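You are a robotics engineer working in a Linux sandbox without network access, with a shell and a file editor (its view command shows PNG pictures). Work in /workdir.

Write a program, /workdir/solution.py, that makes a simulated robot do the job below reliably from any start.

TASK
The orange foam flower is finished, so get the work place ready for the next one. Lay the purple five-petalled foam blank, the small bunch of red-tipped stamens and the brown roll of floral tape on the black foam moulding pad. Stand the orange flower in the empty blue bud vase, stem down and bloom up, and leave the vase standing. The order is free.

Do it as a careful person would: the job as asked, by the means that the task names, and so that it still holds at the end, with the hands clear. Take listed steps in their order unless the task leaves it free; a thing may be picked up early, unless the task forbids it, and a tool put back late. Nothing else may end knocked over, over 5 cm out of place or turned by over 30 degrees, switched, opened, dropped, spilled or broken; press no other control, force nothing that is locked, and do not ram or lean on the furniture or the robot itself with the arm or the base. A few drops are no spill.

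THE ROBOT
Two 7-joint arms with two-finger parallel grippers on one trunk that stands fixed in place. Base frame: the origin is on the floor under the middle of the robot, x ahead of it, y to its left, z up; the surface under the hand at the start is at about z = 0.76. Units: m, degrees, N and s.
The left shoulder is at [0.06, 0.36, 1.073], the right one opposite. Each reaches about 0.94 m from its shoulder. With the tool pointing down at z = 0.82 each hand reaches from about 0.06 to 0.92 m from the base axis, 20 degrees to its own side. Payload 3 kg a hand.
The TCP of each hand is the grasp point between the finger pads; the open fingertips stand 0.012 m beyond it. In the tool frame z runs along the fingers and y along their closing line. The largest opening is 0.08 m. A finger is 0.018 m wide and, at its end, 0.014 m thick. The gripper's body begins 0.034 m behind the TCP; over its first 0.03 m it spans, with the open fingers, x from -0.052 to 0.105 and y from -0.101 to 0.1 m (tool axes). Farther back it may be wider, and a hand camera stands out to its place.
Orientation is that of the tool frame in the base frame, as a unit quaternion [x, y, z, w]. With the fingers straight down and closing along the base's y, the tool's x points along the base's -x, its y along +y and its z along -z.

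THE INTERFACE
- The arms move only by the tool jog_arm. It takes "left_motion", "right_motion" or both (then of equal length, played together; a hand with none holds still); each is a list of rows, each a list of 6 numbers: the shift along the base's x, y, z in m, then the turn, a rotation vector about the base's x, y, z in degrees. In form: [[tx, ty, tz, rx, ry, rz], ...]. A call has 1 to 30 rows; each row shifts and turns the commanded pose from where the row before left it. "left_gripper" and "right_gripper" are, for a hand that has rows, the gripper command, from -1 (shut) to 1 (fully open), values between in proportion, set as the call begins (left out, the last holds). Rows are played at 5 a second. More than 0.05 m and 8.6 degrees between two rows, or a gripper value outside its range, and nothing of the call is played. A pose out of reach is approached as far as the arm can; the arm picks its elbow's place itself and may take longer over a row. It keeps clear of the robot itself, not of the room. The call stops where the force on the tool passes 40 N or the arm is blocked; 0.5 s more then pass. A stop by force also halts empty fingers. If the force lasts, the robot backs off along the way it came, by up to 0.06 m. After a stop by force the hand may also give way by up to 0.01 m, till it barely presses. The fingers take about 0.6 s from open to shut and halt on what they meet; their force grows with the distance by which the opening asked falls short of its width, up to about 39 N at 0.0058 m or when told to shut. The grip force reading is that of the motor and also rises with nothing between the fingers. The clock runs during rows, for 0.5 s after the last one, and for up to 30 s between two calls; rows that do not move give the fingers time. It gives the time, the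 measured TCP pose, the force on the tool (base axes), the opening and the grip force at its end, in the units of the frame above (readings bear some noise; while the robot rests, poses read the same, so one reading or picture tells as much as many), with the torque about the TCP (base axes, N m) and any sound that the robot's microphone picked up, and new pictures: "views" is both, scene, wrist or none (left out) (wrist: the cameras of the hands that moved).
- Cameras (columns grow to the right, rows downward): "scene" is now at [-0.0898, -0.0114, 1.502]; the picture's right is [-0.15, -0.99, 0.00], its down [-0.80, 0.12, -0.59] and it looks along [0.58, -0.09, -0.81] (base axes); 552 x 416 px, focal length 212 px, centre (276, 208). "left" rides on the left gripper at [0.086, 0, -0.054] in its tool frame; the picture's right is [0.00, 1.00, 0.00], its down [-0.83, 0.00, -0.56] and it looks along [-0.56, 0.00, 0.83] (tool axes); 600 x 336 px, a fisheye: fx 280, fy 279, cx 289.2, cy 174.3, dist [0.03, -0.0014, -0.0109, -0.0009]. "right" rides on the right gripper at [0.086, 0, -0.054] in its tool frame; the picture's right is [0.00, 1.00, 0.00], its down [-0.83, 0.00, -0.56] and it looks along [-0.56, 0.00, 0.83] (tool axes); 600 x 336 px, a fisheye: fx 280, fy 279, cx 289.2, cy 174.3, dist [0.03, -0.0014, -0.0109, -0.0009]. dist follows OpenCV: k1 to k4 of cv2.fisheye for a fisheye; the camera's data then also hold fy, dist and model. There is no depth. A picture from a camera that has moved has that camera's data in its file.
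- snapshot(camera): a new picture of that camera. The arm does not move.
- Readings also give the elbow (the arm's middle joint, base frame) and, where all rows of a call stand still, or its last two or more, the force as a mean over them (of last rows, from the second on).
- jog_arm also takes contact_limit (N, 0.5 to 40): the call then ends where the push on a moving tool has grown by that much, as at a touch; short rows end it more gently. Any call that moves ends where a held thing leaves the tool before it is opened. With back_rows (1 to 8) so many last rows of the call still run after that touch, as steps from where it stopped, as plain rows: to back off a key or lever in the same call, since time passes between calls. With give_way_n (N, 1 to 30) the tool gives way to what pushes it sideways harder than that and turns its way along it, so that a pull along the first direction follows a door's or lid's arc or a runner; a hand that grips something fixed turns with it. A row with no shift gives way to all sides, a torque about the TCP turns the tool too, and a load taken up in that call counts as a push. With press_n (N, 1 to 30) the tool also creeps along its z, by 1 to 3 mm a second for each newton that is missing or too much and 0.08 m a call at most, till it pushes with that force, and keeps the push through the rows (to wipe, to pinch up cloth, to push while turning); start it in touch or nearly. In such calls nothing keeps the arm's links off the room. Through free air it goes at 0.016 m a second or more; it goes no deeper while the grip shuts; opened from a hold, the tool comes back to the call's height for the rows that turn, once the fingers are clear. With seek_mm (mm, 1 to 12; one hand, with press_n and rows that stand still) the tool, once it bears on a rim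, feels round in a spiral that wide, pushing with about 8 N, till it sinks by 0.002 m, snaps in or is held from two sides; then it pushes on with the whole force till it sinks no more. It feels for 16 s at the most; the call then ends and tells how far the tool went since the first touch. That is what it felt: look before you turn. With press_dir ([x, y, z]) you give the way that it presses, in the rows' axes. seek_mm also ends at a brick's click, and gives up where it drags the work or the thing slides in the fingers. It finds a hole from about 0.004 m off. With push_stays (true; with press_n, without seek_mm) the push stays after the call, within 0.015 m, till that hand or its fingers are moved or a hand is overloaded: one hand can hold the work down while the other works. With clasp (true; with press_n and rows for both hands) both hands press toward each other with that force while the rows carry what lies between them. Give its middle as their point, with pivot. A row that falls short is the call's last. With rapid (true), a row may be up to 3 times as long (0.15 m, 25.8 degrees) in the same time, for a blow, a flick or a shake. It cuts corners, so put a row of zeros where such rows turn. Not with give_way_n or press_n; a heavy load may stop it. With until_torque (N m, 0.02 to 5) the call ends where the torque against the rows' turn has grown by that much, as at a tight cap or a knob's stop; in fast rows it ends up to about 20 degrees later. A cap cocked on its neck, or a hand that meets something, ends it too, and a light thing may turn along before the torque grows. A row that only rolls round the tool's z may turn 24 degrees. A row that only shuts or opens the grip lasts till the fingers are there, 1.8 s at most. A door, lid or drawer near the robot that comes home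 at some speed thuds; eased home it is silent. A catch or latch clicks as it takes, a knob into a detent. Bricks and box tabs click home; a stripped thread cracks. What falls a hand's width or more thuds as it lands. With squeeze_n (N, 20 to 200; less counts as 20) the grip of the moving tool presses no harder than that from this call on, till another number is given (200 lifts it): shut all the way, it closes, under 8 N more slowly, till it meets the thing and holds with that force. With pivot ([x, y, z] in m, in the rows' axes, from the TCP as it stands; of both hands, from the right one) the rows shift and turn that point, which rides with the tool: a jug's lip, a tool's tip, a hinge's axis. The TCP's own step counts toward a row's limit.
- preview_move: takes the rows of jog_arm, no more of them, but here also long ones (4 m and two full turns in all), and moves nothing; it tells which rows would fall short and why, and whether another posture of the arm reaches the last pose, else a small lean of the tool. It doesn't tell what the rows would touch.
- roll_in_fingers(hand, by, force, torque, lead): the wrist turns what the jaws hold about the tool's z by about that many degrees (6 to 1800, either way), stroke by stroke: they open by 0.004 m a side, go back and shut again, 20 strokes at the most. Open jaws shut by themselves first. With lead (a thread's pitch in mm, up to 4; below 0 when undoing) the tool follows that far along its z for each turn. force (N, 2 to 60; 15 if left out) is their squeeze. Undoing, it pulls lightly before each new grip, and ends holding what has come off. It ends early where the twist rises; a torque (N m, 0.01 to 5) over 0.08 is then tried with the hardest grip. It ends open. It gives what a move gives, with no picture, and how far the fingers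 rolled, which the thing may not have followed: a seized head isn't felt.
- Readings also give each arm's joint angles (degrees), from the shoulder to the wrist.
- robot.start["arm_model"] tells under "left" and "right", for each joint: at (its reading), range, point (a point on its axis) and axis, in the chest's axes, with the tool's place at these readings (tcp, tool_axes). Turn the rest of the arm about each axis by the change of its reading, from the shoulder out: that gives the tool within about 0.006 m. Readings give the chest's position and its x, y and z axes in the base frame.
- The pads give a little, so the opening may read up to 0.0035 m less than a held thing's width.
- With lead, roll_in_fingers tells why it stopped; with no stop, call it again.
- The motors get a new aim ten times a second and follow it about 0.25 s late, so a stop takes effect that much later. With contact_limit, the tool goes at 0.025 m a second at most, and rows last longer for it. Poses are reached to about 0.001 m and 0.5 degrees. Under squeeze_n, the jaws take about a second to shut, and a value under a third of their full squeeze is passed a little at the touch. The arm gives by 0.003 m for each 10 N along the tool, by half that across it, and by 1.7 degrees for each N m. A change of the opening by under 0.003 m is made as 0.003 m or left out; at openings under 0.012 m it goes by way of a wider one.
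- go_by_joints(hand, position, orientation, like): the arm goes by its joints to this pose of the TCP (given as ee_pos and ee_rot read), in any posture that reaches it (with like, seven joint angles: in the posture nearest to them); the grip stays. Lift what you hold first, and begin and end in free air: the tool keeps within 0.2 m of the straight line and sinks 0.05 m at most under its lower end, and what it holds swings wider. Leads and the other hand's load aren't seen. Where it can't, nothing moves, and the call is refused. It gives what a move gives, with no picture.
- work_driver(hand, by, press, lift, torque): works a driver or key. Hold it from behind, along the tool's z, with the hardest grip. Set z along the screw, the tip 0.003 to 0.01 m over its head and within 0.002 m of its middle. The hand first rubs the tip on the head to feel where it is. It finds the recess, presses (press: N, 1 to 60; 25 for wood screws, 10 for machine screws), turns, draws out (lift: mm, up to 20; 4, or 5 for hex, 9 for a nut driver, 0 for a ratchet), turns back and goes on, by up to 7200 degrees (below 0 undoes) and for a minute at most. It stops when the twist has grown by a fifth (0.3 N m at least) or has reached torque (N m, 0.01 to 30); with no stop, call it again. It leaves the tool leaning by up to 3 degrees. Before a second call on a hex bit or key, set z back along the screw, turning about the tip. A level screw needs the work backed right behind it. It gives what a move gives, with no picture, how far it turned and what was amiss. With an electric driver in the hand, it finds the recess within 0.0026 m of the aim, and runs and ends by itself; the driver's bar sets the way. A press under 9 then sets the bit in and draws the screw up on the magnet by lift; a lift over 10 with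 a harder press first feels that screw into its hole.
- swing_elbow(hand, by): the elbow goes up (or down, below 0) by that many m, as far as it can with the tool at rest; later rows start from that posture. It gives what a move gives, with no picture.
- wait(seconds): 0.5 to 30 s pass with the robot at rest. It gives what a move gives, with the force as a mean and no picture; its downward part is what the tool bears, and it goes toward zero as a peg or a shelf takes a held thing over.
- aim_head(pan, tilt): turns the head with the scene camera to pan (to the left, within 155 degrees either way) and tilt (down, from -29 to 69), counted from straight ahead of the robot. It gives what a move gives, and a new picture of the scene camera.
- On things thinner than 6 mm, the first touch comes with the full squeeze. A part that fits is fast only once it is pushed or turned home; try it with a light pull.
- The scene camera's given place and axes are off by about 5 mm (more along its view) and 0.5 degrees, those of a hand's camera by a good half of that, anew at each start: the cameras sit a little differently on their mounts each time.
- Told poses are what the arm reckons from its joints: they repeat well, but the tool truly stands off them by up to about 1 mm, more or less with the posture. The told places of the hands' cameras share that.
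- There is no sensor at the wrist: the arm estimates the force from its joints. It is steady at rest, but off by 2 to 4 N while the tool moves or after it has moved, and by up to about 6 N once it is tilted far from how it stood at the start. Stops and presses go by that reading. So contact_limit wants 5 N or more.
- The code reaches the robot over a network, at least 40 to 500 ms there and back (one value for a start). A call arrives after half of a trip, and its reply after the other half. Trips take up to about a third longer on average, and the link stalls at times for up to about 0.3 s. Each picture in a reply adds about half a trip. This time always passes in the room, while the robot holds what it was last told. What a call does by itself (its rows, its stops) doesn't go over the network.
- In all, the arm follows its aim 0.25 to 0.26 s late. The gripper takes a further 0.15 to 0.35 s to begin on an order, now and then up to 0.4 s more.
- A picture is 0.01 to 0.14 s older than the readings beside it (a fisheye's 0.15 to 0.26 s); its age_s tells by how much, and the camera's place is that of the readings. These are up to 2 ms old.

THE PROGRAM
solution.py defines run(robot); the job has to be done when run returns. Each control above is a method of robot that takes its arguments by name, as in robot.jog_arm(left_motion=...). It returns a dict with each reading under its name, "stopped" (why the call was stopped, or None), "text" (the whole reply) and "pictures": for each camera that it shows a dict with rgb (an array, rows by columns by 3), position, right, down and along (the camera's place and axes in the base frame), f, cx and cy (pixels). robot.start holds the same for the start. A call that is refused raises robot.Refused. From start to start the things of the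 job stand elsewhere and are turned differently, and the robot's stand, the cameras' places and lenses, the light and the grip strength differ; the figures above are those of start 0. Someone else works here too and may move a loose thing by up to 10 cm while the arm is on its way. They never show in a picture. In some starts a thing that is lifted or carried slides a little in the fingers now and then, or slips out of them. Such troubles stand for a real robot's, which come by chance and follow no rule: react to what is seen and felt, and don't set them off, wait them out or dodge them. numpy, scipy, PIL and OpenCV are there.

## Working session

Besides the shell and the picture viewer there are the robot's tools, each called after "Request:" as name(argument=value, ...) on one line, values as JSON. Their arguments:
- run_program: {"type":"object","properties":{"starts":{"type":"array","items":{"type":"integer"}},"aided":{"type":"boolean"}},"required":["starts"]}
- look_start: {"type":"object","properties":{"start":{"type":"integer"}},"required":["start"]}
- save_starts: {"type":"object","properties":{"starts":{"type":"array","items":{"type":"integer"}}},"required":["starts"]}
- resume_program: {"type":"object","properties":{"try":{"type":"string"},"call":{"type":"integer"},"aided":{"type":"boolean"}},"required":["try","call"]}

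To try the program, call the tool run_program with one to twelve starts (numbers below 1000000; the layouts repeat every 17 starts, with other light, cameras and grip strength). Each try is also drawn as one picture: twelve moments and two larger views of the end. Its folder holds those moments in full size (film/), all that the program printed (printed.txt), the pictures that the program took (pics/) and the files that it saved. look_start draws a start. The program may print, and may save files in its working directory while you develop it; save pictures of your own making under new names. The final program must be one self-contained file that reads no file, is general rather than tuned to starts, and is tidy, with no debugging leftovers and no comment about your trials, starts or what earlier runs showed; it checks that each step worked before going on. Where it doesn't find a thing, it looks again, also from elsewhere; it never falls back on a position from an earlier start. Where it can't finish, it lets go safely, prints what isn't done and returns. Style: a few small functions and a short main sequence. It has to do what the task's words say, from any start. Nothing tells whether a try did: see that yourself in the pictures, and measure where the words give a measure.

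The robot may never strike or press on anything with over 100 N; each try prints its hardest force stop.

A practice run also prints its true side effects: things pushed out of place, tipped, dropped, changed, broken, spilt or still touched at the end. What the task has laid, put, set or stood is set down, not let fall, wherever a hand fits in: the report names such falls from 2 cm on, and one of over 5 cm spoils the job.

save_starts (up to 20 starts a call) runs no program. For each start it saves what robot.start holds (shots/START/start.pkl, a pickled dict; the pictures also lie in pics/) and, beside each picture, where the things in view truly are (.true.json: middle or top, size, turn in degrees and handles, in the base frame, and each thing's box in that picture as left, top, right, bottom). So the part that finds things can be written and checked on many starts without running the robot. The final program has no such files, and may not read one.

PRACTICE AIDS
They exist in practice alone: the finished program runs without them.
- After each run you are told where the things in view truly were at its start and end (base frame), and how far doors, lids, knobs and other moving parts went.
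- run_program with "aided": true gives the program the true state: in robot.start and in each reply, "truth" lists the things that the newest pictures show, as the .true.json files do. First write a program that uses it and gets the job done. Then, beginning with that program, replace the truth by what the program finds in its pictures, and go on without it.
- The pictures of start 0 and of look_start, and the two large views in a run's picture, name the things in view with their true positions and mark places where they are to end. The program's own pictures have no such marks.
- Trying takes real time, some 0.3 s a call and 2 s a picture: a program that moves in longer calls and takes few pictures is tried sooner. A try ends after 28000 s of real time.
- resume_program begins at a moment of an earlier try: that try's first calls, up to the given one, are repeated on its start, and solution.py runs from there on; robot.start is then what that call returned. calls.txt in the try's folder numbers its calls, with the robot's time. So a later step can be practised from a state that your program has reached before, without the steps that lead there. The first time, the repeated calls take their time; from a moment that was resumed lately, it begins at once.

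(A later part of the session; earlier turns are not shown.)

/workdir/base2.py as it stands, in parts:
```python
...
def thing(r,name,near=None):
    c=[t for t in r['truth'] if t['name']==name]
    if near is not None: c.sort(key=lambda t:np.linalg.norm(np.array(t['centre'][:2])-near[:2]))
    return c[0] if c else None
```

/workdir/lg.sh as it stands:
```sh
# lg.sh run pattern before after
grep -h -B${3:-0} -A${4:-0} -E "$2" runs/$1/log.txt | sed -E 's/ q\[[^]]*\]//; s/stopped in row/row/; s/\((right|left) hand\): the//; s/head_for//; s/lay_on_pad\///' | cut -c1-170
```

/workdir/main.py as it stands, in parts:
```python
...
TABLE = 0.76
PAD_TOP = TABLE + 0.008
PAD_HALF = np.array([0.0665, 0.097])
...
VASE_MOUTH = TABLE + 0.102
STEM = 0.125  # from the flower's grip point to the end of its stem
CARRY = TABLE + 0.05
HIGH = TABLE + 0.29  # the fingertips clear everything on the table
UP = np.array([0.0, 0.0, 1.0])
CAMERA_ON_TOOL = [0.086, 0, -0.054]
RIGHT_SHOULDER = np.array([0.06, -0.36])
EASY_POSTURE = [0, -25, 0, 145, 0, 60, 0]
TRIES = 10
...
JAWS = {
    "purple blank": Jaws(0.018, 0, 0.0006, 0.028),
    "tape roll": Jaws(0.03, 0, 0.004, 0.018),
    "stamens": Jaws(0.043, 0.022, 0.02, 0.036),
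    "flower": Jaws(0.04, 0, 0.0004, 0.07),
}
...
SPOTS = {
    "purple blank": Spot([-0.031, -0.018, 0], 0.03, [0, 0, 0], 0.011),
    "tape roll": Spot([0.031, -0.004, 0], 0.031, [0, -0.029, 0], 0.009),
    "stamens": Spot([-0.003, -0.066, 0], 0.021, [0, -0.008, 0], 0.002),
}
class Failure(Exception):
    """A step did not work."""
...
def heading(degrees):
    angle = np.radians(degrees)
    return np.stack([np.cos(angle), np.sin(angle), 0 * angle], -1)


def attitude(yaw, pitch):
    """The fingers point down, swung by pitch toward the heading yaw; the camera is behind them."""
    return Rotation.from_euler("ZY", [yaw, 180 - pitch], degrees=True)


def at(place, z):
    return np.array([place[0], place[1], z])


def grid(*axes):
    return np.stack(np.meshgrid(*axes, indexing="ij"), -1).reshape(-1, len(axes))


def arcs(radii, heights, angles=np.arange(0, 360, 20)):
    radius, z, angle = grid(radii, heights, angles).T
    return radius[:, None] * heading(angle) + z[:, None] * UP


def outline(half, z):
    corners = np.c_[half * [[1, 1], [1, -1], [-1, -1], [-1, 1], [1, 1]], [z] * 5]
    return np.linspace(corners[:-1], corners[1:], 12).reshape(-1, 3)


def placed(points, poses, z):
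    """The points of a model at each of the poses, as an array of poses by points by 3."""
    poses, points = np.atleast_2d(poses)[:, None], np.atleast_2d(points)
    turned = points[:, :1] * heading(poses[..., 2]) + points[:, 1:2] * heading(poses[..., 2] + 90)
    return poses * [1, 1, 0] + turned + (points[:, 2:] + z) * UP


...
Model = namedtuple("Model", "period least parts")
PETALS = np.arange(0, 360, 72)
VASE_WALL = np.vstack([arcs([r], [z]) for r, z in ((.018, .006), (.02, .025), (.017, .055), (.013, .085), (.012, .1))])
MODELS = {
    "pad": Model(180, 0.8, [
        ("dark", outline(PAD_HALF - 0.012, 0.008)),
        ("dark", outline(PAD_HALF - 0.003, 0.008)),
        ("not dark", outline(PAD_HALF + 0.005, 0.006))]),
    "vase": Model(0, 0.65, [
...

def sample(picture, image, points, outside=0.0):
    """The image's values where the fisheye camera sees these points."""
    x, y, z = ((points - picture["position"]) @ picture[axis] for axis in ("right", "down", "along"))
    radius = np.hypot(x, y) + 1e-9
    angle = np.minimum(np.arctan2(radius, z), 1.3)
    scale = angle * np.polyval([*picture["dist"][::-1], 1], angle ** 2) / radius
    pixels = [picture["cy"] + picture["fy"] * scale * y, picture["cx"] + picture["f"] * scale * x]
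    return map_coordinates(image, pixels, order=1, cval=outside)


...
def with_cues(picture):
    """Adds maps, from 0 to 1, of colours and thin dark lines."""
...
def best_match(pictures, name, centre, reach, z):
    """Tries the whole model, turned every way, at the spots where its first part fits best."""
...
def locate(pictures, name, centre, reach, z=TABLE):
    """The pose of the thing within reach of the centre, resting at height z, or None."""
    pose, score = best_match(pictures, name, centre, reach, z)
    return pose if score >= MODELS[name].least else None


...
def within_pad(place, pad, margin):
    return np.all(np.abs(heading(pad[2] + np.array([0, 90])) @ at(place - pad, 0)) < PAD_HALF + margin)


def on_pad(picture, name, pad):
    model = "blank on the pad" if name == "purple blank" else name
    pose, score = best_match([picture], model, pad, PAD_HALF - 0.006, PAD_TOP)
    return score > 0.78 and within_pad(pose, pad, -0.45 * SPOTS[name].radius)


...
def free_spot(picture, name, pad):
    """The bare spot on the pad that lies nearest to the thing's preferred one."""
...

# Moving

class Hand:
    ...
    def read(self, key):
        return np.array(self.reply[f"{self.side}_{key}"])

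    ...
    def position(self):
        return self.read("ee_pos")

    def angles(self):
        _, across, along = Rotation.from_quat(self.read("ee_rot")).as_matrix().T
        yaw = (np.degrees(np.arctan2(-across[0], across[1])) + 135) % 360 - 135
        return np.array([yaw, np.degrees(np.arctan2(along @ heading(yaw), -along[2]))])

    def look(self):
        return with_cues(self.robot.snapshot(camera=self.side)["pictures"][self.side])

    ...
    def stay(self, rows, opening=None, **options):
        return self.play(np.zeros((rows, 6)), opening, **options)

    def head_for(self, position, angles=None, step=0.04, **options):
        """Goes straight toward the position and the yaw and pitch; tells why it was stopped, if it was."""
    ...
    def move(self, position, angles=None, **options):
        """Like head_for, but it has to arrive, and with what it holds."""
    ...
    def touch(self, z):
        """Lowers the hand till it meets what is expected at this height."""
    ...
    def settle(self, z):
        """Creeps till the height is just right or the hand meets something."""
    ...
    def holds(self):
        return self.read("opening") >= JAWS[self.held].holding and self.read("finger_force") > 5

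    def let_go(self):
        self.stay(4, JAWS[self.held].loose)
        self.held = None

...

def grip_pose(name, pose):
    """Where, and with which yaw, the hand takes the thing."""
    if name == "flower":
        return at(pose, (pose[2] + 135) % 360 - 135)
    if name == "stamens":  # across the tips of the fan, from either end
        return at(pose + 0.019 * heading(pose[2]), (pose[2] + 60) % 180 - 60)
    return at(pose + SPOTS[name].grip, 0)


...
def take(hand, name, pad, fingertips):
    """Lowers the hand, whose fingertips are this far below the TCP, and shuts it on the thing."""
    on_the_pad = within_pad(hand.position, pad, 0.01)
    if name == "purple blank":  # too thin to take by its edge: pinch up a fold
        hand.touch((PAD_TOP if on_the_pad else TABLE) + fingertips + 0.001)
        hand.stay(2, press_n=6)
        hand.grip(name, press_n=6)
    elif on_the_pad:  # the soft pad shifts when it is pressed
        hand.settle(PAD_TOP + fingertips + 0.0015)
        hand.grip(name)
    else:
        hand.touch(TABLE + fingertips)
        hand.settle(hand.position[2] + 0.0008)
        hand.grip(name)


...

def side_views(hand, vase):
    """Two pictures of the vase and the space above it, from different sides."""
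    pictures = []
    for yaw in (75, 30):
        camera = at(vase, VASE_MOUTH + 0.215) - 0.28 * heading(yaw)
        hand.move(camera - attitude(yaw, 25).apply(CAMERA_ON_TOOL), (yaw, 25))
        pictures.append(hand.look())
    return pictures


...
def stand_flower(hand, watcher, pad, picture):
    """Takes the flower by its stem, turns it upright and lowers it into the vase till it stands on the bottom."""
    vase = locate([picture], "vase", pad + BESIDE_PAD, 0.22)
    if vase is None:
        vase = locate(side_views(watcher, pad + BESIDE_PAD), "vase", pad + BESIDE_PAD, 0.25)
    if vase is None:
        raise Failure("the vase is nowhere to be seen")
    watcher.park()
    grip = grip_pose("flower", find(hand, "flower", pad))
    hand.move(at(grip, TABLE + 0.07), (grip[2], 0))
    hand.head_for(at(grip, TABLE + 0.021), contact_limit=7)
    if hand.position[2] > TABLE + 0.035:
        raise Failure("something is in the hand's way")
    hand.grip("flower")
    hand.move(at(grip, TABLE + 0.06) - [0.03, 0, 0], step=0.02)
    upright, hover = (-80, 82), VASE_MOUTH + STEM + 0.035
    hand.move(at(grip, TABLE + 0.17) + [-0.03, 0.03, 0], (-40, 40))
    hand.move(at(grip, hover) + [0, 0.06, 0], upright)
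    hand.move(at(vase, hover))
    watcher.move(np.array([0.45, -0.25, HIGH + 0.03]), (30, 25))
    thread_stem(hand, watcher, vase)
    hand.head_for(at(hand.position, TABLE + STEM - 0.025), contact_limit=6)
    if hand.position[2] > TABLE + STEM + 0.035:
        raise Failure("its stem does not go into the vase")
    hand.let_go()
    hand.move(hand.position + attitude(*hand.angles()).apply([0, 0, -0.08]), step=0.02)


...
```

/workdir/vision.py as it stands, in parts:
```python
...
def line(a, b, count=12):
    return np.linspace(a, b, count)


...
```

```bash
cd /workdir && grep -h "blocked" runs/0[134]*/log.txt | cut -c1-330 | head; sh lg.sh 040_start119 "^PIC 3 " 0 12 | cut -c1-120 | tail -6; sh lg.sh 040_start118 "^PIC 3 " 0 12 | cut -c1-120 | tail -7; ls runs/040_start117/film; grep -h "run/stand_flower/head_for" runs/031*/log.txt runs/040*/log.txt runs/019*/log.txt | grep "\-80" | sed -E 's/ l run.stand_flower.head_for//; s/ o0.* q/ q/; s/stopped in row//' | cut -c1-150
```

```text
224 l run/stand_flower/head_for [0.6156, 0.0548, 0.9014] a[-80.  83.] F[-4.4, 2.5, 1.2] o0.0015 38.1 q[-38, 94, 70, 85, -164, -33, 63] STOP stopped in row 3 (left hand): the arm was blocked (forearm on something outside); the commanded pose is now th 
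33 r move/ [0.5505, -0.1, 0.8091] a[0. 0.] F[0.7, -0.2, 1.6] o0.0027 5.4  
34 r move/ [0.5516, -0.0224, 0.8096] a[ 5. -0.] F[-0.3, -0.8, 2.6] o0.0027 4.8  
36 r put_back/let_go/stay [0.5516, -0.0229, 0.8097] a[ 5. -0.] F[-1.6, -1.3, 0.7] o0.0277 0.0  
38 r run/park/ [0.5517, -0.0238, 1.05] a[ 5. -0.] F[-0.6, -0.6, 0.4] o0.0277 0.1  
40 r run/park/ [0.4189, -0.3995, 1.0496] a[ 0. -0.] F[0.1, -0.3, 0.1] o0.0802 0.1  
42 l run/park/ [0.42, 0.4497, 1.0504] a[0. 0.] F[0.1, 0.6, -0.8] o0.0802 0.0  
31 r take/grip/stay [0.4486, -0.2004, 0.7739] a[0. 0.] F[-0.2, 1.0, 6.2] o0.0031 5.8  
32 r move/ [0.4479, -0.2004, 0.8085] a[0. 0.] F[0.2, 0.1, 0.4] o0.0027 4.6  
34 r put_back/let_go/stay [0.4474, -0.2002, 0.8087] a[0. 0.] F[-0.1, -0.3, 0.4] o0.0277 0.1  
36 r run/park/ [0.4471, -0.2001, 1.0502] a[0. 0.] F[0.2, 0.4, -0.3] o0.0277 0.1  
38 r run/park/ [0.4208, -0.4005, 1.0501] a[ 0. -0.] F[0.5, 0.3, -0.4] o0.08 0.1  
40 l run/park/ [0.4198, 0.4498, 1.0499] a[0. 0.] F[-0.8, 1.2, -1.8] o0.08 0.1  
41 l run/park/ [0.4198, 0.4498, 1.0499] a[0. 0.] F[-0.8, 1.2, -1.9] o0.08 0.2  
00_0s.png
01_16s.png
02_40s.png
03_56s.png
04_74s.png
05_91s.png
06_104s.png
07_125s.png
08_153s.png
09_183s.png
10_217s.png
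11_254s.png
184 [0.7144, 0.1645, 0.8946] a[-80.  82.] F[-3.9, -6.1, 2.2] q[-57, 88, 74, 107, 9, 30, -109] STOP  3 (left hand): the force on the tool changed by as
209 [0.7389, 0.0539, 0.8914] a[-80.  82.] F[-0.9, 0.7, 0.6] q[-40, 90, 75, 97, 14, 24, -110] STOP  3 (left hand): the force on the tool changed by as 
224 [0.8244, 0.0511, 0.8966] a[-80.  83.] F[-0.1, 1.2, -0.8] q[-25, 87, 69, 69, 22, 39, -110] STOP  3 (left hand): the force on the tool changed by as
186 [0.8251, 0.0753, 0.8989] a[-80.  82.] F[-2.9, -2.1, 1.7] q[-28, 87, 70, 71, 19, 39, -108] STOP  3 (left hand): the force on the tool changed by as
183 [0.7545, 0.0493, 0.8974] a[-80.  82.] F[0.7, -0.7, 1.3] q[-37, 88, 74, 93, 16, 26, -110] STOP  3 (left hand): the force on the tool changed by as 
196 [0.7633, 0.0259, 0.8896] a[-80.  81.] F[-0.3, -2.3, 1.6] q[-33, 88, 73, 88, 17, 25, -110] STOP  3 (left hand): the force on the tool changed by as
253 [0.7675, 0.0978, 0.8976] a[-80.  82.] F[-0.4, 2.3, 0.7] q[-41, 87, 73, 92, 16, 31, -110] STOP  3 (left hand): the force on the tool changed by as 
181 [0.7541, 0.0025, 0.8979] a[-80.  82.] F[-0.2, -2.5, 0.0] q[-32, 90, 75, 90, 15, 23, -109] STOP  3 (left hand): the force on the tool changed by as
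224 [0.7171, 0.1436, 0.8954] a[-80.  82.] F[-0.3, -1.2, -0.9] q[-53, 86, 73, 106, 14, 28, -111] STOP  3 (left hand): the force on the tool changed by 
306 [0.7921, 0.0379, 0.8945] a[-80.  82.] F[2.2, -4.4, -1.2] q[-30, 88, 73, 80, 18, 31, -110] STOP  3 (left hand): the force on the tool changed by as
232 [0.6912, 0.0794, 0.8957] a[-80.  81.] F[-1.6, -1.6, -0.5] q[-50, 90, 75, 111, 9, 19, -108] STOP  3 (left hand): the force on the tool changed by a
224 [0.6156, 0.0548, 0.9014] a[-80.  83.] F[-4.4, 2.5, 1.2] q[-38, 94, 70, 85, -164, -33, 63] STOP  3 (left hand): the arm was blocked (forearm on som
221 [0.633, 0.1246, 0.8973] a[-80.  82.] F[2.1, 3.4, -0.8] q[-63, 91, 74, 125, 3, 17, -106] STOP  3 (left hand): the force on the tool changed by as m
241 [0.767, 0.1459, 0.8956] a[-80.  82.] F[2.0, -0.2, 0.4] q[-46, 86, 72, 93, 15, 34, -110] STOP  3 (left hand): the force on the tool changed by as m
234 [0.6142, 0.0502, 0.897] a[-80.  82.] F[2.9, 0.7, -1.0] q[-56, 98, 74, 126, -13, 8, -94] STOP  3 (left hand): the force on the tool changed by as m
190 [0.6328, 0.1283, 0.8927] a[-80.  82.] F[1.1, -1.2, 2.4] q[-63, 92, 74, 125, 2, 17, -105] STOP  3 (left hand): the force on the tool changed by as 
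271 [0.7667, 0.1393, 0.8975] a[-80.  82.] F[1.4, 1.9, -0.2] q[-46, 86, 72, 93, 16, 34, -110] STOP  3 (left hand): the force on the tool changed by as 
261 [0.7164, 0.1368, 0.891] a[-80.  82.] F[-2.6, 1.1, 0.0] q[-53, 88, 74, 106, 12, 28, -110] STOP  3 (left hand): the force on the tool changed by as 
180 [0.707, 0.2729, 0.8926] a[-80.  82.] F[-1.5, -0.4, 4.8] q[-67, 86, 72, 106, 8, 42, -109] STOP  3 (left hand): the force on the tool changed by as 
189 [0.7185, 0.0289, 0.8938] a[-80.  82.] F[-0.1, -0.1, -0.4] q[-40, 91, 76, 101, 11, 19, -109] STOP  3 (left hand): the force on the tool changed by 
```

```bash
cd /workdir && python3 - <<'E'
import pickle,numpy as np
from scipy.spatial.transform import Rotation as R
S=pickle.load(open('shots/40/start.pkl','rb')); m=S['arm_model']['left']
print(type(m), list(m.keys()) if isinstance(m,dict) else len(m))
print(str(m)[:1300])
E
python3 -c "
import cv2,numpy as np
a=[cv2.imread('/workdir/runs/040_start117/film/'+f) for f in ('10_217s.png','11_254s.png')]
print(a[0].shape); cv2.imwrite('/workdir/v/a.png',np.hstack(a))"
```

```text
<class 'dict'> ['at', 'range', 'point', 'axis', 'slides', 'tcp', 'tool_axes']
{'at': [18.74, 15.98, 4.94, 98.73, -1.5, 65.36, 24.09], 'range': [[-164.0, 164.0], [-99.0, 99.0], [-164.0, 164.0], [6.0, 174.0], [-164.0, 164.0], [-33.0, 179.0], [-209.0, 119.0]], 'point': [[0.06, 0.36, 0.0], [0.06, 0.36, 0.0], [0.1424, 0.3321, 0.3038], [0.2149, 0.3, 0.2812], [0.5658, 0.1453, 0.196], [0.5658, 0.1453, 0.196], [0.6461, 0.1094, 0.089]], 'axis': [[0.0, 0.0, -1.0], [0.3212, 0.947, 0.0], [-0.2607, 0.0884, -0.9614], [0.3984, 0.9169, -0.0237], [-0.8297, 0.3713, 0.4169], [0.4085, 0.9128, 0.0001], [0.0, -0.0001, 1.0]], 'slides': [False, False, False, False, False, False, False], 'tcp': [0.6461, 0.1094, -0.011], 'tool_axes':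 [[-1.0, 0.0003, 0.0], [0.0003, 1.0, 0.0001], [0.0, 0.0001, -1.0]]}
(400, 640, 3)
```

View /workdir/v/a.png

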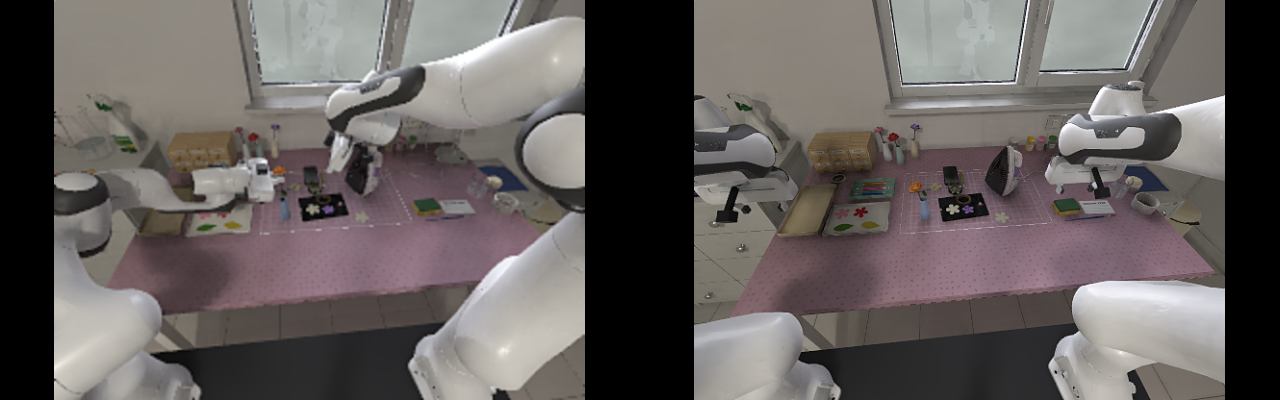

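```bash
cd /workdir && for r in 040_start117 040_start118 019_start100 019_start101 031_start106 031_start111 040_start116 031_start113; do echo $r; grep -h -A4 "stand_flower/grip" runs/$r/log.txt | tail -5 | sed -E 's/^[0-9]+ l [^ ]+ //; s/F\[.* q/q/' | tr '\n' '|' | sed 's/, /,/g'; echo; done
```

```text
040_start117
[0.5166,0.0734,0.7816] a[-2.  0.] q[19,30,12,128,-14,24,40]  |[0.4865,0.0727,0.8196] a[-2.  0.] q[18,21,14,134,-12,25,41]  |[0.4873,0.1017,0.9305] a[-40.  40.] q[-43,17,64,135,-142,0,118]  |[0.5159,0.1319,1.0217] a[-80.  82.] q[-63,76,76,119,-155,-27,64]  |[0.6131,0.0546,1.0222] a[-80.  82.] q[-39,76,70,93,-148,-33,65]  |
040_start118
[0.5195,0.0722,0.7814] a[-2.  0.] q[18,30,13,127,-15,24,41]  |[0.4902,0.0728,0.8191] a[-2.  0.] q[17,22,15,134,-13,26,41]  |[0.4888,0.1023,0.9314] a[-40.  40.] q[75,14,-57,152,-50,-30,37]  |[0.5192,0.1312,1.0212] a[-80.  82.] q[-80,98,79,147,-50,15,-55]  |[0.6343,0.1273,1.0224] a[-80.  82.] q[-66,92,85,128,-20,19,-76]  |
019_start100
[0.5196,0.0747,0.7817] a[-2.  0.] q[18,30,12,128,-15,24,41]  |[0.4892,0.0752,0.8192] a[-2.  0.] q[18,22,15,134,-13,25,41]  |[0.4889,0.1044,0.9307] a[-40.  40.] q[80,17,-64,151,-55,-33,42]  |[0.52,0.1351,1.0217] a[-80.  82.] q[-81,98,79,147,-50,16,-54]  |[0.6087,0.0586,1.0221] a[-80.  82.] q[-59,92,83,130,-31,9,-66]  |
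019_start101
[0.5143,0.0726,0.7816] a[-2.  0.] q[18,30,13,128,-16,24,42]  |[0.4836,0.0735,0.82] a[-2.  0.] q[17,21,15,135,-14,26,42]  |[0.4849,0.1026,0.9304] a[-40.  40.] q[80,17,-64,152,-54,-33,42]  |[0.5151,0.134,1.0226] a[-80.  82.] q[-81,98,79,148,-52,16,-53]  |[0.6345,0.1266,1.0217] a[-80.  82.] q[-66,92,85,128,-22,19,-74]  |
031_start106
[0.567,0.175,0.7809] a[-2.  0.] q[12,29,8,128,-10,23,25]  |[0.537,0.1764,0.8196] a[-2.  0.] q[11,21,9,135,-8,25,25]  |[0.537,0.205,0.9302] a[-40.  40.] q[-56,17,60,154,-36,-18,-3]  |[0.5668,0.235,1.0221] a[-80.  82.] q[-90,99,84,140,-31,31,-71]  |[0.7153,0.1695,1.0224] a[-80.  82.] q[-61,86,85,111,-4,30,-88]  |
031_start111
[0.61,0.0705,0.7809] a[-1.  0.] q[18,39,10,110,-12,32,34]  |[0.5806,0.0702,0.8197] a[-1. -0.] q[18,31,12,117,-11,33,35]  |[0.5797,0.0999,0.931] a[-40.  40.] q[-2,18,19,140,-38,-17,15]  |[0.6104,0.1301,1.0217] a[-80.  82.] q[-69,81,86,134,6,15,-95]  |[0.7615,0.0314,1.0218] a[-80.  82.] q[-38,82,82,95,7,23,-93]  |
040_start116
[0.5679,0.1223,0.7815] a[-2.  0.] q[15,32,10,123,-12,26,32]  |[0.5375,0.1234,0.8203] a[-2.  0.] q[14,23,12,130,-10,27,31]  |[0.5368,0.1525,0.9295] a[-40.  40.] q[-14,12,24,150,-45,-21,16]  |[0.5679,0.1835,1.0221] a[-80.  82.] q[-82,80,87,142,7,20,-96]  |[0.6933,0.0762,1.0214] a[-80.  82.] q[-52,82,84,114,6,18,-94]  |
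031_start113
[0.669,0.0206,0.7806] a[-1.  0.] q[20,50,11,89,-12,42,35]  |[0.6388,0.0203,0.8201] a[-1.  0.] q[20,41,12,98,-12,42,36]  |[0.6392,0.0496,0.9288] a[-40.  40.] q[0,27,22,126,-31,-9,10]  |[0.6696,0.082,1.0224] a[-80.  82.] q[-56,99,86,118,-35,21,-66]  |[0.7537,0.0069,1.0223] a[-80.  82.] q[-36,88,85,95,-7,22,-84]  |
```

```bash
cd /workdir && grep -E "^   (pad|stamens)" runs/040_start118/log.txt | tail -4; python3 - <<'E'
import pickle,numpy as np
from scipy.spatial.transform import Rotation as R
from scipy.optimize import least_squares
import main as M
m=pickle.load(open('/workdir/shots/40/start.pkl','rb'))['arm_model']['left']
def fk(q):
    Rr=R.identity(); t=np.zeros(3); pts=[]
    for a,p,ax,qi in zip(m['at'],m['point'],m['axis'],q):
        p=np.array(p); pts.append(Rr.apply(p)+t+[0,0,1.073]); r=R.from_rotvec(np.radians(qi-a)*np.array(ax))
        t=t+Rr.apply(p-r.apply(p)); Rr=Rr*r
    return Rr.apply(m['tcp'])+t+[0,0,1.073], Rr*R.from_matrix(np.array(m['tool_axes']).T), pts
def ik(p,rot,like):
    f=lambda q:np.r_[1000*(fk(q)[0]-p),300*(fk(q)[1]*rot.inv()).as_rotvec(),0.01*(q-like)]
    lo,hi=np.array(m['range']).T
    return least_squares(f,like,bounds=(lo,hi)).x
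print(fk([-38,94,70,85,-164,-33,63])[2][3:5], fk([-56,98,74,126,-13,8,-94])[2][3:5])
like=np.array([-50,70,75,115,20,25,-110.])
for g,v in (((0.517,0.072),(0.613,0.055)),((0.517,0.072),(0.635,0.127)),((0.667,0.02),(0.825,0.048)),((0.567,0.22),(0.707,0.27))):
    q0=ik([g[0]-0.03,g[1],1.05],M.attitude(0,0),np.array([14,2,19,124,-1,54,32.]))
    q1=ik([v[0],v[1]+0.03,1.08],M.attitude(-80,82),like); q2=ik([v[0],v[1],0.89],M.attitude(-80,82),q1)
    P=[fk(q0+s*(q1-q0)) for s in np.linspace(0,1,7)]
    print(q0.round(),q1.round(),q2.round()); print('  ',[p[0].round(2).tolist() for p in P],'stem z',[round(p[0][2]+p[1].apply([0.125,0,0])[2],2) for p in P])
E
```

```text
   stamens [0.6149, -0.1894, 156.6083] 0.88
   pad [0.6526, -0.1031, 5.225] 0.94
   pad [0.653, -0.1051, 4.9125] 0.95
   stamens [0.6163, -0.1889, 160.4] 0.88
[array([0.35453836, 0.4918831 , 1.02284779]), array([0.65562816, 0.27942295, 0.88673181])] [array([0.2988851 , 0.57255011, 1.00653657]), array([0.48943537, 0.23750912, 0.93064148])]
[ 15.  -4.  19. 127.   2.  57.  33.] [ -63.   71.   92.  131.   28.   14. -104.] [ -54.   89.   75.  125.   21.    9. -120.]
   [[0.49, 0.07, 1.05], [0.49, 0.06, 0.96], [0.48, 0.04, 0.89], [0.48, 0.02, 0.87], [0.5, 0.0, 0.9], [0.55, 0.02, 0.98], [0.61, 0.08, 1.08]] stem z [np.float64(1.05), np.float64(0.97), np.float64(0.9), np.float64(0.85), np.float64(0.84), np.float64(0.87), np.float64(0.96)]
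[ 15.  -4.  19. 127.   2.  57.  33.] [ -71.   69.   90.  128.   26.   25. -103.] [ -61.   85.   73.  123.   20.   19. -119.]
   [[0.49, 0.07, 1.05], [0.5, 0.07, 0.96], [0.5, 0.07, 0.9], [0.5, 0.06, 0.88], [0.53, 0.05, 0.9], [0.58, 0.08, 0.98], [0.64, 0.16, 1.08]] stem z [np.float64(1.05), np.float64(0.98), np.float64(0.91), np.float64(0.86), np.float64(0.84), np.float64(0.87), np.float64(0.96)]
[17. 23. 16. 91. -7. 67. 34.] [-32.  72.  75.  77.  21.  39. -96.] [ -25.   89.   71.   69.   18.   38. -109.]
   [[0.64, 0.02, 1.05], [0.65, -0.01, 1.0], [0.66, -0.03, 0.98], [0.68, -0.04, 0.97], [0.72, -0.04, 0.99], [0.77, 0.0, 1.03], [0.82, 0.08, 1.08]] stem z [np.float64(1.05), np.float64(1.01), np.float64(0.96), np.float64(0.93), np.float64(0.91), np.float64(0.92), np.float64(0.96)]
[  7.  -7.   9. 130.   1.  57.  15.] [ -73.   66.   83.  109.   22.   48. -101.] [ -65.   81.   69.  106.   17.   42. -115.]
   [[0.54, 0.22, 1.05], [0.55, 0.21, 0.97], [0.56, 0.2, 0.92], [0.58, 0.19, 0.89], [0.61, 0.18, 0.91], [0.66, 0.21, 0.98], [0.71, 0.3, 1.08]] stem z [np.float64(1.05), np.float64(0.99), np.float64(0.93), np.float64(0.88), np.float64(0.85), np.float64(0.87), np.float64(0.96)]
```

```bash
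cd /workdir && grep -nE " (19[0-9]|18[89])\.[0-9] s" runs/040_start117/calls.txt | tr '\n' ';'; python3 - <<'E'
s=open('main.py').read()
def rep(a,b):
    global s
    assert s.count(a)==1,(s.count(a),a)
    s=s.replace(a,b)
rep('self.read("finger_force") > 5','self.read("finger_force") > 1.5')
rep('''        hand.settle(hand.position[2] + 0.0008)
''','')
rep('''    hand.move(at(grip, TABLE + 0.17) + [-0.03, 0.03, 0], (-40, 40))
''','''    hand.move(at(grip, hover - 0.03) - [0.03, 0, 0], (upright[0], 0))  # turning first keeps the wrist from flipping
''')
open('main.py','w').write(s)
E
cat > exp.py <<'E'
def run(robot):
    L=Hand(robot,'left'); L.held='flower'; grip=L.position; vase=np.array([0.613,0.055,0]); hand=L
    hand.move(at(grip, TABLE + 0.06) - [0.03, 0, 0], step=0.02)
    upright, hover = (-80, 82), VASE_MOUTH + STEM + 0.035
    def show(t): print(t,L.position,L.angles().round(),L.read('joint angles').round().astype(int).tolist(),L.read('elbow').round(2))
    hand.move(at(grip, hover - 0.03) - [0.03, 0, 0], (upright[0], 0)); show('yaw')
    for k in (1,2,3):
        hand.move(at(grip, hover-0.03+0.01*k) + [-0.03+0.01*k, 0.02*k, 0], (-80,82*k/3)); show('pitch')
    hand.move(at(vase, hover)); show('vase')
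    hand.move(at(vase, 0.96)+[0,0.07,0]); show('low')
    for v in ((0.63,0.13),(0.72,0.28),(0.83,0.05),(0.72,0.03),(0.61,0.03)):
        hand.move(at(hand.position, hover)); hand.move(at(v,hover)); show('v')
    robot.aim_head(pan=150,tilt=-20)
E
cat main.py hook.py exp.py > solution.py
```

```text
128:128 188.6 s jog_arm;129:129 191.3 s jog_arm;130:130 193.6 s jog_arm;131:131 194.9 s jog_arm;132:132 198.3 s jog_arm;
```

Request:
resume_program(try="040_start117", call=130)

```text
start 117: the program ran to its end; ended at 222 s after 18 calls; force stops 0; side effects: flower orange is still touched; picture: runs/041_start117/film.png
truly, at the start (base frame, m): floral tape roll middle [0.348, -0.216, 0.766], turned -30.0 degrees; moulding pad middle [0.657, -0.103, 0.766]; foam flower blank middle [0.45, -0.2, 0.76], its own corners [[0.426, -0.219, 0.76], [0.46, -0.228, 0.76], [0.48, -0.195, 0.76], [0.451, -0.171, 0.76]], 100% lying open; stamen bunch middle [0.419, -0.108, 0.763], turned -158.0 degrees; foam flower middle [0.478, 0.073, 0.775], turned -90.0 degrees; blue bud vase top [0.613, 0.055, 0.768], turned -154.0 degrees; foam flower blank middle [0.583, -0.255, 0.763], its own corners [[0.552, -0.256, 0.763], [0.574, -0.283, 0.763], [0.61, -0.269, 0.763], [0.602, -0.233, 0.763]], 100% lying open; iron middle [0.786, -0.336, 0.858], turned -63.0 degrees; cutting mat middle [0.725, -0.15, 0.761], turned -90.0 degrees; foam flower blank middle [0.641, -0.06, 0.769], its own corners [[0.614, -0.048, 0.769], [0.622, -0.082, 0.769], [0.66, -0.084, 0.769], [0.668, -0.048, 0.769]], 100% lying open; foam leaf middle [0.586, 0.26, 0.764], its own corners [[0.575, 0.283, 0.764], [0.571, 0.242, 0.764], [0.592, 0.237, 0.764], [0.605, 0.277, 0.764]],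 100% lying open; loose tape end middle [0.767, -0.082, 0.773], its own corners [[0.785, -0.138, 0.763], [0.798, -0.096, 0.774], [0.797, -0.095, 0.763], [0.775, -0.141, 0.763]], 93% lying open; blank tray middle [0.625, 0.31, 0.767], turned -90.0 degrees; foam leaf middle [0.585, 0.362, 0.764], its own corners [[0.567, 0.38, 0.764], [0.577, 0.34, 0.764], [0.598, 0.343, 0.764], [0.597, 0.384, 0.764]], 100% lying open; floral tape roll middle [0.768, -0.081, 0.768], turned -90.0 degrees; bud vase middle [0.613, 0.055, 0.812], turned -154.0 degrees
truly, at the end (base frame, m): floral tape roll middle [0.687, -0.11, 0.775], turned -22.0 degrees; moulding pad middle [0.657, -0.103, 0.766]; foam flower blank middle [0.63, -0.123, 0.773], its own corners [[0.608, -0.139, 0.779], [0.64, -0.146, 0.772], [0.659, -0.117, 0.769], [0.632, -0.098, 0.776]], 96% lying open; stamen bunch middle [0.679, -0.178, 0.771], turned 94.0 degrees; foam flower middle [0.611, 0.031, 0.982], turned -151.0 degrees; blue bud vase top [0.613, 0.055, 0.768], turned -154.0 degrees; bud vase middle [0.613, 0.055, 0.812], turned -154.0 degrees; foam flower blank middle [0.641, -0.06, 0.769], its own corners [[0.613, -0.048, 0.769], [0.622, -0.082, 0.769], [0.66, -0.084, 0.769], [0.668, -0.047, 0.769]], 100% lying open; finished foam flower middle [0.773, 0.056, 0.773], turned -90.0 degrees; loose tape end middle [0.767, -0.082, 0.773], its own corners [[0.785, -0.138, 0.763], [0.798, -0.096, 0.774], [0.797, -0.095, 0.763], [0.774, -0.141, 0.763]], 93% lying open; floral tape roll middle [0.768, -0.081, 0.768], turned -90.0 degrees; stamen bunch middle [0.784, -0.013, 0.766], turned -90.0 degrees; cutting mat middle [0.725, -0.15, 0.761], turned -90.0 degrees; foam leaf middle [0.586, 0.26, 0.764], its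 own corners [[0.575, 0.283, 0.764], [0.571, 0.242, 0.764], [0.592, 0.237, 0.764], [0.605, 0.277, 0.764]], 100% lying open; sponge middle [0.605, -0.535, 0.776]; foam flower blank middle [0.583, -0.255, 0.763], its own corners [[0.552, -0.256, 0.763], [0.574, -0.283, 0.763], [0.61, -0.269, 0.763], [0.602, -0.233, 0.763]], 100% lying open
yaw [0.4871 0.0735 0.9925] [-80.  -0.] [6, 0, 28, 131, 0, 49, -46] [0.13 0.31 1.39]
pitch [0.4964 0.0934 1.0022] [-80.  27.] [8, -6, 21, 141, 44, 35, -86] [0.1  0.33 1.4 ]
pitch [0.5065 0.1132 1.0117] [-80.  55.] [7, -6, 12, 143, 82, 47, -124] [0.1  0.34 1.4 ]
pitch [0.5164 0.1339 1.0226] [-80.  82.] [2, 0, 4, 144, 99, 74, -145] [0.14 0.35 1.39]
vase [0.6126 0.0548 1.0226] [-80.  82.] [7, 16, 8, 123, 103, 66, -140] [0.22 0.33 1.36]
low [0.6123 0.1244 0.9594] [-80.  82.] [2, 22, 4, 125, 98, 73, -147] [0.25 0.35 1.34]
v [0.6299 0.1302 1.0225] [-80.  82.] [2, 16, 4, 123, 96, 73, -139] [0.23 0.35 1.35]
v [0.7196 0.2803 1.0217] [-80.  82.] [-8, 30, -2, 102, 85, 86, -132] [0.29 0.4  1.3 ]
v [0.8309 0.0494 1.022 ] [-80.  82.] [7, 51, 6, 69, 89, 65, -118] [0.35 0.31 1.21]
v [0.7199 0.0302 1.0219] [-80.  82.] [8, 32, 8, 99, 98, 63, -132] [0.29 0.32 1.3 ]
v [0.6104 0.0306 1.0216] [-80.  82.] [7, 17, 11, 122, 105, 63, -141] [0.22 0.32 1.35]
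```

```bash
cd /workdir && cat > padyaw.py <<'E'
import pickle,glob,sys,numpy as np,cv2,main as M
P=M.MODELS['stamens'].parts
M.MODELS['nowire']=M.Model(360,0,[P[0],P[1],P[3]])
M.MODELS['nowire2']=M.Model(360,0,[P[0],P[1],P[3],P[4]])
ims=[]
for d in sorted(glob.glob('runs/019*')+glob.glob('runs/031*')+glob.glob('runs/04[0-9]*')):
    try: D=pickle.load(open(d+'/data.pkl','rb'))
    except Exception: continue
    if not D or D[-1][0]!='view_pad': continue
    p=M.with_cues(D[-1][1]); pad=M.locate([p],'pad',M.at(D[-1][3]+[.05,0,0],0),0.06)
    R=[M.best_match([p],n,pad,M.PAD_HALF-0.006,M.PAD_TOP) for n in ('stamens','nowire','nowire2')]
    c=R[0][0]; X,Y=np.meshgrid(np.linspace(.045,-.045,150),np.linspace(.045,-.045,150),indexing='ij')
    im=np.stack([M.sample(p,p['rgb'][...,k].astype(float),np.stack([X+c[0],Y+c[1],0*X+.771],-1)) for k in(2,1,0)],-1)
    im=(255*(im/255)**0.7).astype(np.uint8).copy()
    for (q,s),col in zip(R,((0,255,255),(0,255,0),(255,100,0))):
        a=[(int(75-(v[1]-c[1])/.0006),int(75-(v[0]-c[0])/.0006)) for v in (q-0.01*M.heading(q[2]),q-0.04*M.heading(q[2]))]; cv2.line(im,a[0],a[1],col,1)
    cv2.putText(im,d[-3:]+' '+' '.join('%d'%(100*s) for _,s in R),(2,12),0,0.4,(255,255,255),1); ims.append(im)
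while len(ims)%7: ims.append(ims[0]*0)
cv2.imwrite('v/a.png',np.vstack([np.hstack(ims[i:i+7]) for i in range(0,len(ims),7)]))
E
python3 padyaw.py
```

```text
(no output)
```

View /workdir/v/a.png

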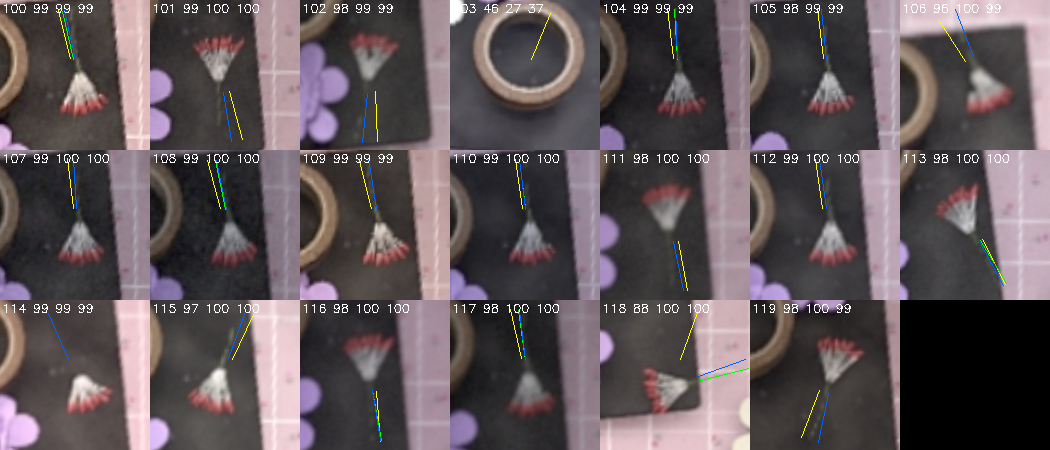

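```bash
cd /workdir && python3 - <<'E'
s=open('main.py').read()
def rep(a,b):
    global s
    assert s.count(a)==1,(s.count(a),a)
    s=s.replace(a,b)
rep('''CARRY = TABLE + 0.05
''','')
rep('''RIGHT_SHOULDER = np.array([0.06, -0.36])
''','''SHOULDERS = {"left": [0.06, 0.36], "right": [0.06, -0.36]}
''')
a=s.index('MODELS = {'); b=s.index('def sample')
s=s[:a]+'''RING = [
    ("brown", arcs([0.026, 0.031], [0.003, 0.012])),
    ("not brown", arcs([0.014, 0.043], [0.006]))]
FAN = [
    ("red", arcs([0.0205], [0.003], np.linspace(-34, 34, 11)) + [0.007, 0, 0]),
    ("pale", arcs([0.004, 0.008, 0.012], [0.003], np.linspace(-22, 22, 5)) + [0.007, 0, 0]),
    ("not red", arcs([0.029], [0.003], np.linspace(-34, 34, 7)) + [0.007, 0, 0])]
MODELS = {
    "pad": Model(180, 0.8, [
        ("dark", outline(PAD_HALF - 0.012, 0.008)),
        ("dark", outline(PAD_HALF - 0.003, 0.008)),
        ("not dark", outline(PAD_HALF + 0.005, 0.006))]),
    "vase": Model(0, 0.65, [
        ("blue", arcs([0.005], [0.02, 0.05, 0.08], PETALS)),
        ("blue", VASE_WALL)]),
    "flower": Model(360, 0.7, [
        ("orange", grid([0.024, 0.03, 0.036], np.linspace(-0.018, 0.018, 5), [0.027, 0.04])),
        ("stem", np.linspace([-0.12, 0, 0.003], [0, 0, 0.02], 30)),
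        ("not orange", grid([0.002, 0.056], [-0.015, 0.015], [0.025]))]),
    "raised bloom": Model(0, 0.75, [
        ("orange", arcs([0.006, 0.014], [0.172], PETALS))]),
    "purple blank": Model(72, 0.7, [
        ("purple", arcs([0.008], [0])),
        ("purple", arcs([0.02, 0.028], [0], np.r_[PETALS - 3, PETALS + 3])),
        ("not purple", np.vstack([arcs([0.026], [0], PETALS + 36), arcs([0.034], [0], PETALS)]))]),
    "purple blank on the pad": Model(0, 0.78, [
        ("pink or purple", arcs([0.006, 0.012, 0.018], [0.002])),
        ("not pink or purple", arcs([0.036], [0.002]))]),
    "tape roll": Model(0, 0.7, RING),
    "tape roll on the pad": Model(0, 0.78, RING),
    "stamens": Model(360, 0.55, FAN + [
        ("wire", np.linspace([-0.023, 0, 0.001], [0.006, 0, 0.002], 15)),
        ("not pale", grid([-0.005, 0.001, 0.007], [-0.009, 0.009], [0]))]),
    "stamens on the pad": Model(360, 0.78, FAN),
}


'''+s[b:]
rep('''    model = "blank on the pad" if name == "purple blank" else name
    pose, score = best_match([picture], model, pad, PAD_HALF - 0.006, PAD_TOP)
    return score > 0.78 and within_pad(pose, pad, -0.45 * SPOTS[name].radius)
''','''    pose = locate([picture], name + " on the pad", pad, PAD_HALF - 0.006, PAD_TOP)
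    return pose is not None and within_pad(pose, pad, -0.45 * SPOTS[name].radius)
''')
rep('''# Moving
''','''def clearest_yaw(picture, name, pose):
    """The hand's yaw at which the fingers keep best off whatever lies beside a round thing."""
    yaws = np.array([0, 45, -45, 90])
    fingers = grid([-0.012, 0, 0.012], np.linspace(-0.033, 0.033, 12), [0.004]) + SPOTS[name].grip
    points = placed(fingers, at(pose, 0) + yaws[:, None] * UP, TABLE)
    others = {"purple", "brown", "pale"} - {MODELS[name].parts[0][0]}
    crowding = sum(sample(picture, picture[cue], points).mean(-1) for cue in others)
    return yaws[np.argmin(crowding + 0.0008 * np.abs(yaws))]


# Moving
''')
rep('''    def look(self):''','''    def lean_for(self, place):
        """The pitch that it takes to reach this far."""
        return np.clip((np.linalg.norm(place[:2] - SHOULDERS[self.side]) - 0.78) * 280, 0, 14)

    def look(self):''')
a=s.index('def grip_pose'); b=s.index('def side_views')
s=s[:a]+'''def grip_pose(name, pose, picture):
    """Where, and with which yaw, the hand takes the thing."""
    if name == "flower":
        return at(pose, (pose[2] + 135) % 360 - 135)
    if name == "stamens":  # across the tips of the fan, from either end
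        return at(pose + 0.026 * heading(pose[2]), (pose[2] + 60) % 180 - 60)
    yaw = clearest_yaw(picture, name, pose)
    return at(placed(SPOTS[name].grip, at(pose, yaw), 0)[0, 0], yaw)


def hover_over(hand, name, pose, grip, pad):
    """Looks from close above, following the thing if it was moved: its pose and the grip pose, or None."""
    for _ in range(3):
        angles = grip[2], hand.lean_for(grip)
        hand.move(at(grip, hand.position[2]), angles)
        hand.move(at(grip, TABLE + (0.18 if name == "flower" else 0.11)), angles, opening=JAWS[name].wide)
        picture, earlier = hand.look(), pose
        pose = locate([picture], name, earlier, 0.13)
        if pose is None:
            return None
        if name in SPOTS and within_pad(pose, pad, 0):
            pose, _ = best_match([picture], name + " on the pad", pose, 0.02, PAD_TOP)
        grip = grip_pose(name, pose, picture)
        if np.linalg.norm((pose - earlier)[:2]) < 0.02:
            return pose, grip
    return None


def find(hand, name, pad):
    """Searches the table, from the front of the pad outward, and ends over the thing: its pose and the grip pose."""
    sideways = [0.15, 0.35, -0.05] if hand.side == "left" else [-0.08, -0.33, 0.06]
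    for view in grid([-0.26, -0.1], sideways, [0]) + at(pad, 0):
        hand.head_for(at(hand.position, max(hand.position[2], HIGH - 0.03)))
        hand.head_for(at(view, HIGH - 0.03), (0, -12), opening=0.08)
        picture = hand.look()
        pose = locate([picture], name, view, 0.2)
        if pose is not None and pose[0] < pad[0] + 0.09:  # other stamens and tape lie behind the pad
            if found := hover_over(hand, name, pose, grip_pose(name, pose, picture), pad):
                return found
    raise Failure("it is nowhere to be seen")


def take(hand, name, pad, fingertips):
    """Lowers the hand, whose fingertips are this far below the TCP, and shuts it on the thing."""
    across = (JAWS[name].wide / 2 + 0.007) * heading(hand.angles()[0] + 90)
    over_pad = any(within_pad(hand.position + side * across, pad, 0.008) for side in (1, -1))
    if name == "purple blank":  # too thin to take by its edge: pinch up a fold
        hand.touch((PAD_TOP if over_pad else TABLE) + fingertips + 0.001)
        hand.stay(2, press_n=6)
        hand.grip(name, press_n=6)
    elif over_pad:  # the soft pad shifts when it is pressed
        hand.settle(PAD_TOP + fingertips + 0.0013)
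        hand.grip(name)
    else:
        hand.touch(TABLE + fingertips)
        hand.grip(name)


def lay_on_pad(hand, name, pad, picture):
    """Takes the thing, carries it low and lets go just short of pressing the pad."""
    target = placed(SPOTS[name].grip, free_spot(picture, name, pad), 0)[0, 0]
    pose, grip = find(hand, name, pad)
    if name == "stamens":  # leaves room for the wire, whichever way it points
        target += 0.011 * heading(pad[2] + pose[2] - grip[2])
    lean = max(hand.lean_for(grip), hand.lean_for(target))
    fingertips = 0.012 * np.cos(np.radians(lean)) + 0.009 * np.sin(np.radians(lean))
    release = PAD_TOP + fingertips + SPOTS[name].height
    carry = release + 0.019
    hand.move(at(grip, carry), (grip[2], lean))
    take(hand, name, pad, fingertips)
    hand.move(at(grip, carry), step=0.02)
    hand.move(np.array([max(grip[0], target[0] - 0.21), target[1], carry]), (pad[2], lean))
    hand.move(at(target, carry))
    now = locate([hand.look()], "pad", pad, 0.12)
    if now is not None and np.linalg.norm((now - pad)[:2]) > 0.025:
        raise Failure("the pad has been moved")
    hand.settle(release)
    hand.let_go()
    hand.move(at(target, release + 0.045), step=0.02)


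'''+s[b:]
rep('''    grip = grip_pose("flower", find(hand, "flower", pad))
''','''    _, grip = find(hand, "flower", pad)
''')
open('main.py','w').write(s)
E
cat > chk2.py <<'E'
import pickle,glob,re,numpy as np,main as M,collections
C=collections.Counter(); S={0:[],1:[]}
for d in sorted(glob.glob('runs/019*')+glob.glob('runs/031*')+glob.glob('runs/040*')):
    D=pickle.load(open(d+'/data.pkl','rb')); L=open(d+'/log.txt').read().split('PIC ')[1:]
    for l in L:
        i=int(l.split()[0]); tag=l.split()[1]
        m=re.search(r'\n   (purple blank|tape roll) (\[.*\]) ([0-9.]+)',l)
        if tag in('hover_over','find') and m and float(m[3])>0.7:
            y=M.clearest_yaw(M.with_cues(D[i][1]),m[1],np.array(eval(m[2]))); C[tag,m[1],int(y)]+=1
            if y: print(d[-3:],i,tag,m[1],y)
        m=re.search(r'\n   pad (\[.*\]).*\n.*\n   stamens \[.*\] ([0-9.]+)',l)
        if tag=='view_pad' and m:
            p=M.with_cues(D[i][1]); pad=np.array(eval(m[1])); q,s=M.best_match([p],'stamens on the pad',pad,M.PAD_HALF-0.006,M.PAD_TOP)
            S[float(m[2])>0.78].append(round(s,2))
            if s>0.7 and not M.on_pad(p,'stamens',pad): print('rejected',d[-3:],i,s,(M.heading(pad[2]+np.array([0,90]))@M.at(q-pad,0)).round(3))
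print(C); print(sorted(S[0])[-8:],sorted(S[1])[:8])
E
python3 chk2.py
```

```text
100 13 hover_over tape roll -45
rejected 102 25 0.9999969 [-0.013 -0.089]
rejected 102 33 0.99989194 [-0.013 -0.088]
rejected 102 40 1.0 [-0.013 -0.089]
103 3 hover_over purple blank 45
103 18 hover_over tape roll -45
103 22 hover_over tape roll -45
106 13 hover_over tape roll -45
117 12 hover_over tape roll 45
119 6 find purple blank -45
119 7 hover_over purple blank -45
119 10 find tape roll -45
119 11 hover_over tape roll -45
119 40 find purple blank -45
119 42 find purple blank -45
119 48 find purple blank -45
119 54 find purple blank -45
119 56 find purple blank -45
119 62 find purple blank -45
119 68 find purple blank -45
119 74 find purple blank -45
119 76 find purple blank -45
119 82 find purple blank -45
119 88 find purple blank -45
119 90 find purple blank -45
Counter({('find', 'tape roll', 0): 22, ('find', 'purple blank', 0): 21, ('hover_over', 'purple blank', 0): 20, ('hover_over', 'tape roll', 0): 17, ('find', 'purple blank', -45): 13, ('hover_over', 'tape roll', -45): 5, ('hover_over', 'purple blank', 45): 1, ('hover_over', 'tape roll', 45): 1, ('hover_over', 'purple blank', -45): 1, ('find', 'tape roll', -45): 1})
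[np.float32(0.28), np.float32(0.28), np.float32(0.28), np.float32(0.28), np.float32(0.29), np.float32(0.29), np.float32(0.3), np.float32(0.35)] [np.float32(0.98), np.float32(1.0), np.float32(1.0), np.float32(1.0), np.float32(1.0), np.float32(1.0), np.float32(1.0), np.float32(1.0)]
```

```bash
cd /workdir && sed -i 's/crowding + 0.0008 \* np.abs(yaws)/crowding + 0.0012 * np.abs(yaws)/' main.py && python3 chk2.py | grep -vE "find|rejected" | head; cat main.py hook.py > solution.py && python3 -c "import solution" && python3 -m pyflakes main.py 2>&1 | head -5
```

```text
100 13 hover_over tape roll -45
103 18 hover_over tape roll -45
103 22 hover_over tape roll -45
106 13 hover_over tape roll -45
119 7 hover_over purple blank -45
119 11 hover_over tape roll -45
[np.float32(0.28), np.float32(0.28), np.float32(0.28), np.float32(0.28), np.float32(0.29), np.float32(0.29), np.float32(0.3), np.float32(0.35)] [np.float32(0.98), np.float32(1.0), np.float32(1.0), np.float32(1.0), np.float32(1.0), np.float32(1.0), np.float32(1.0), np.float32(1.0)]
python3.13: No module named pyflakes
```

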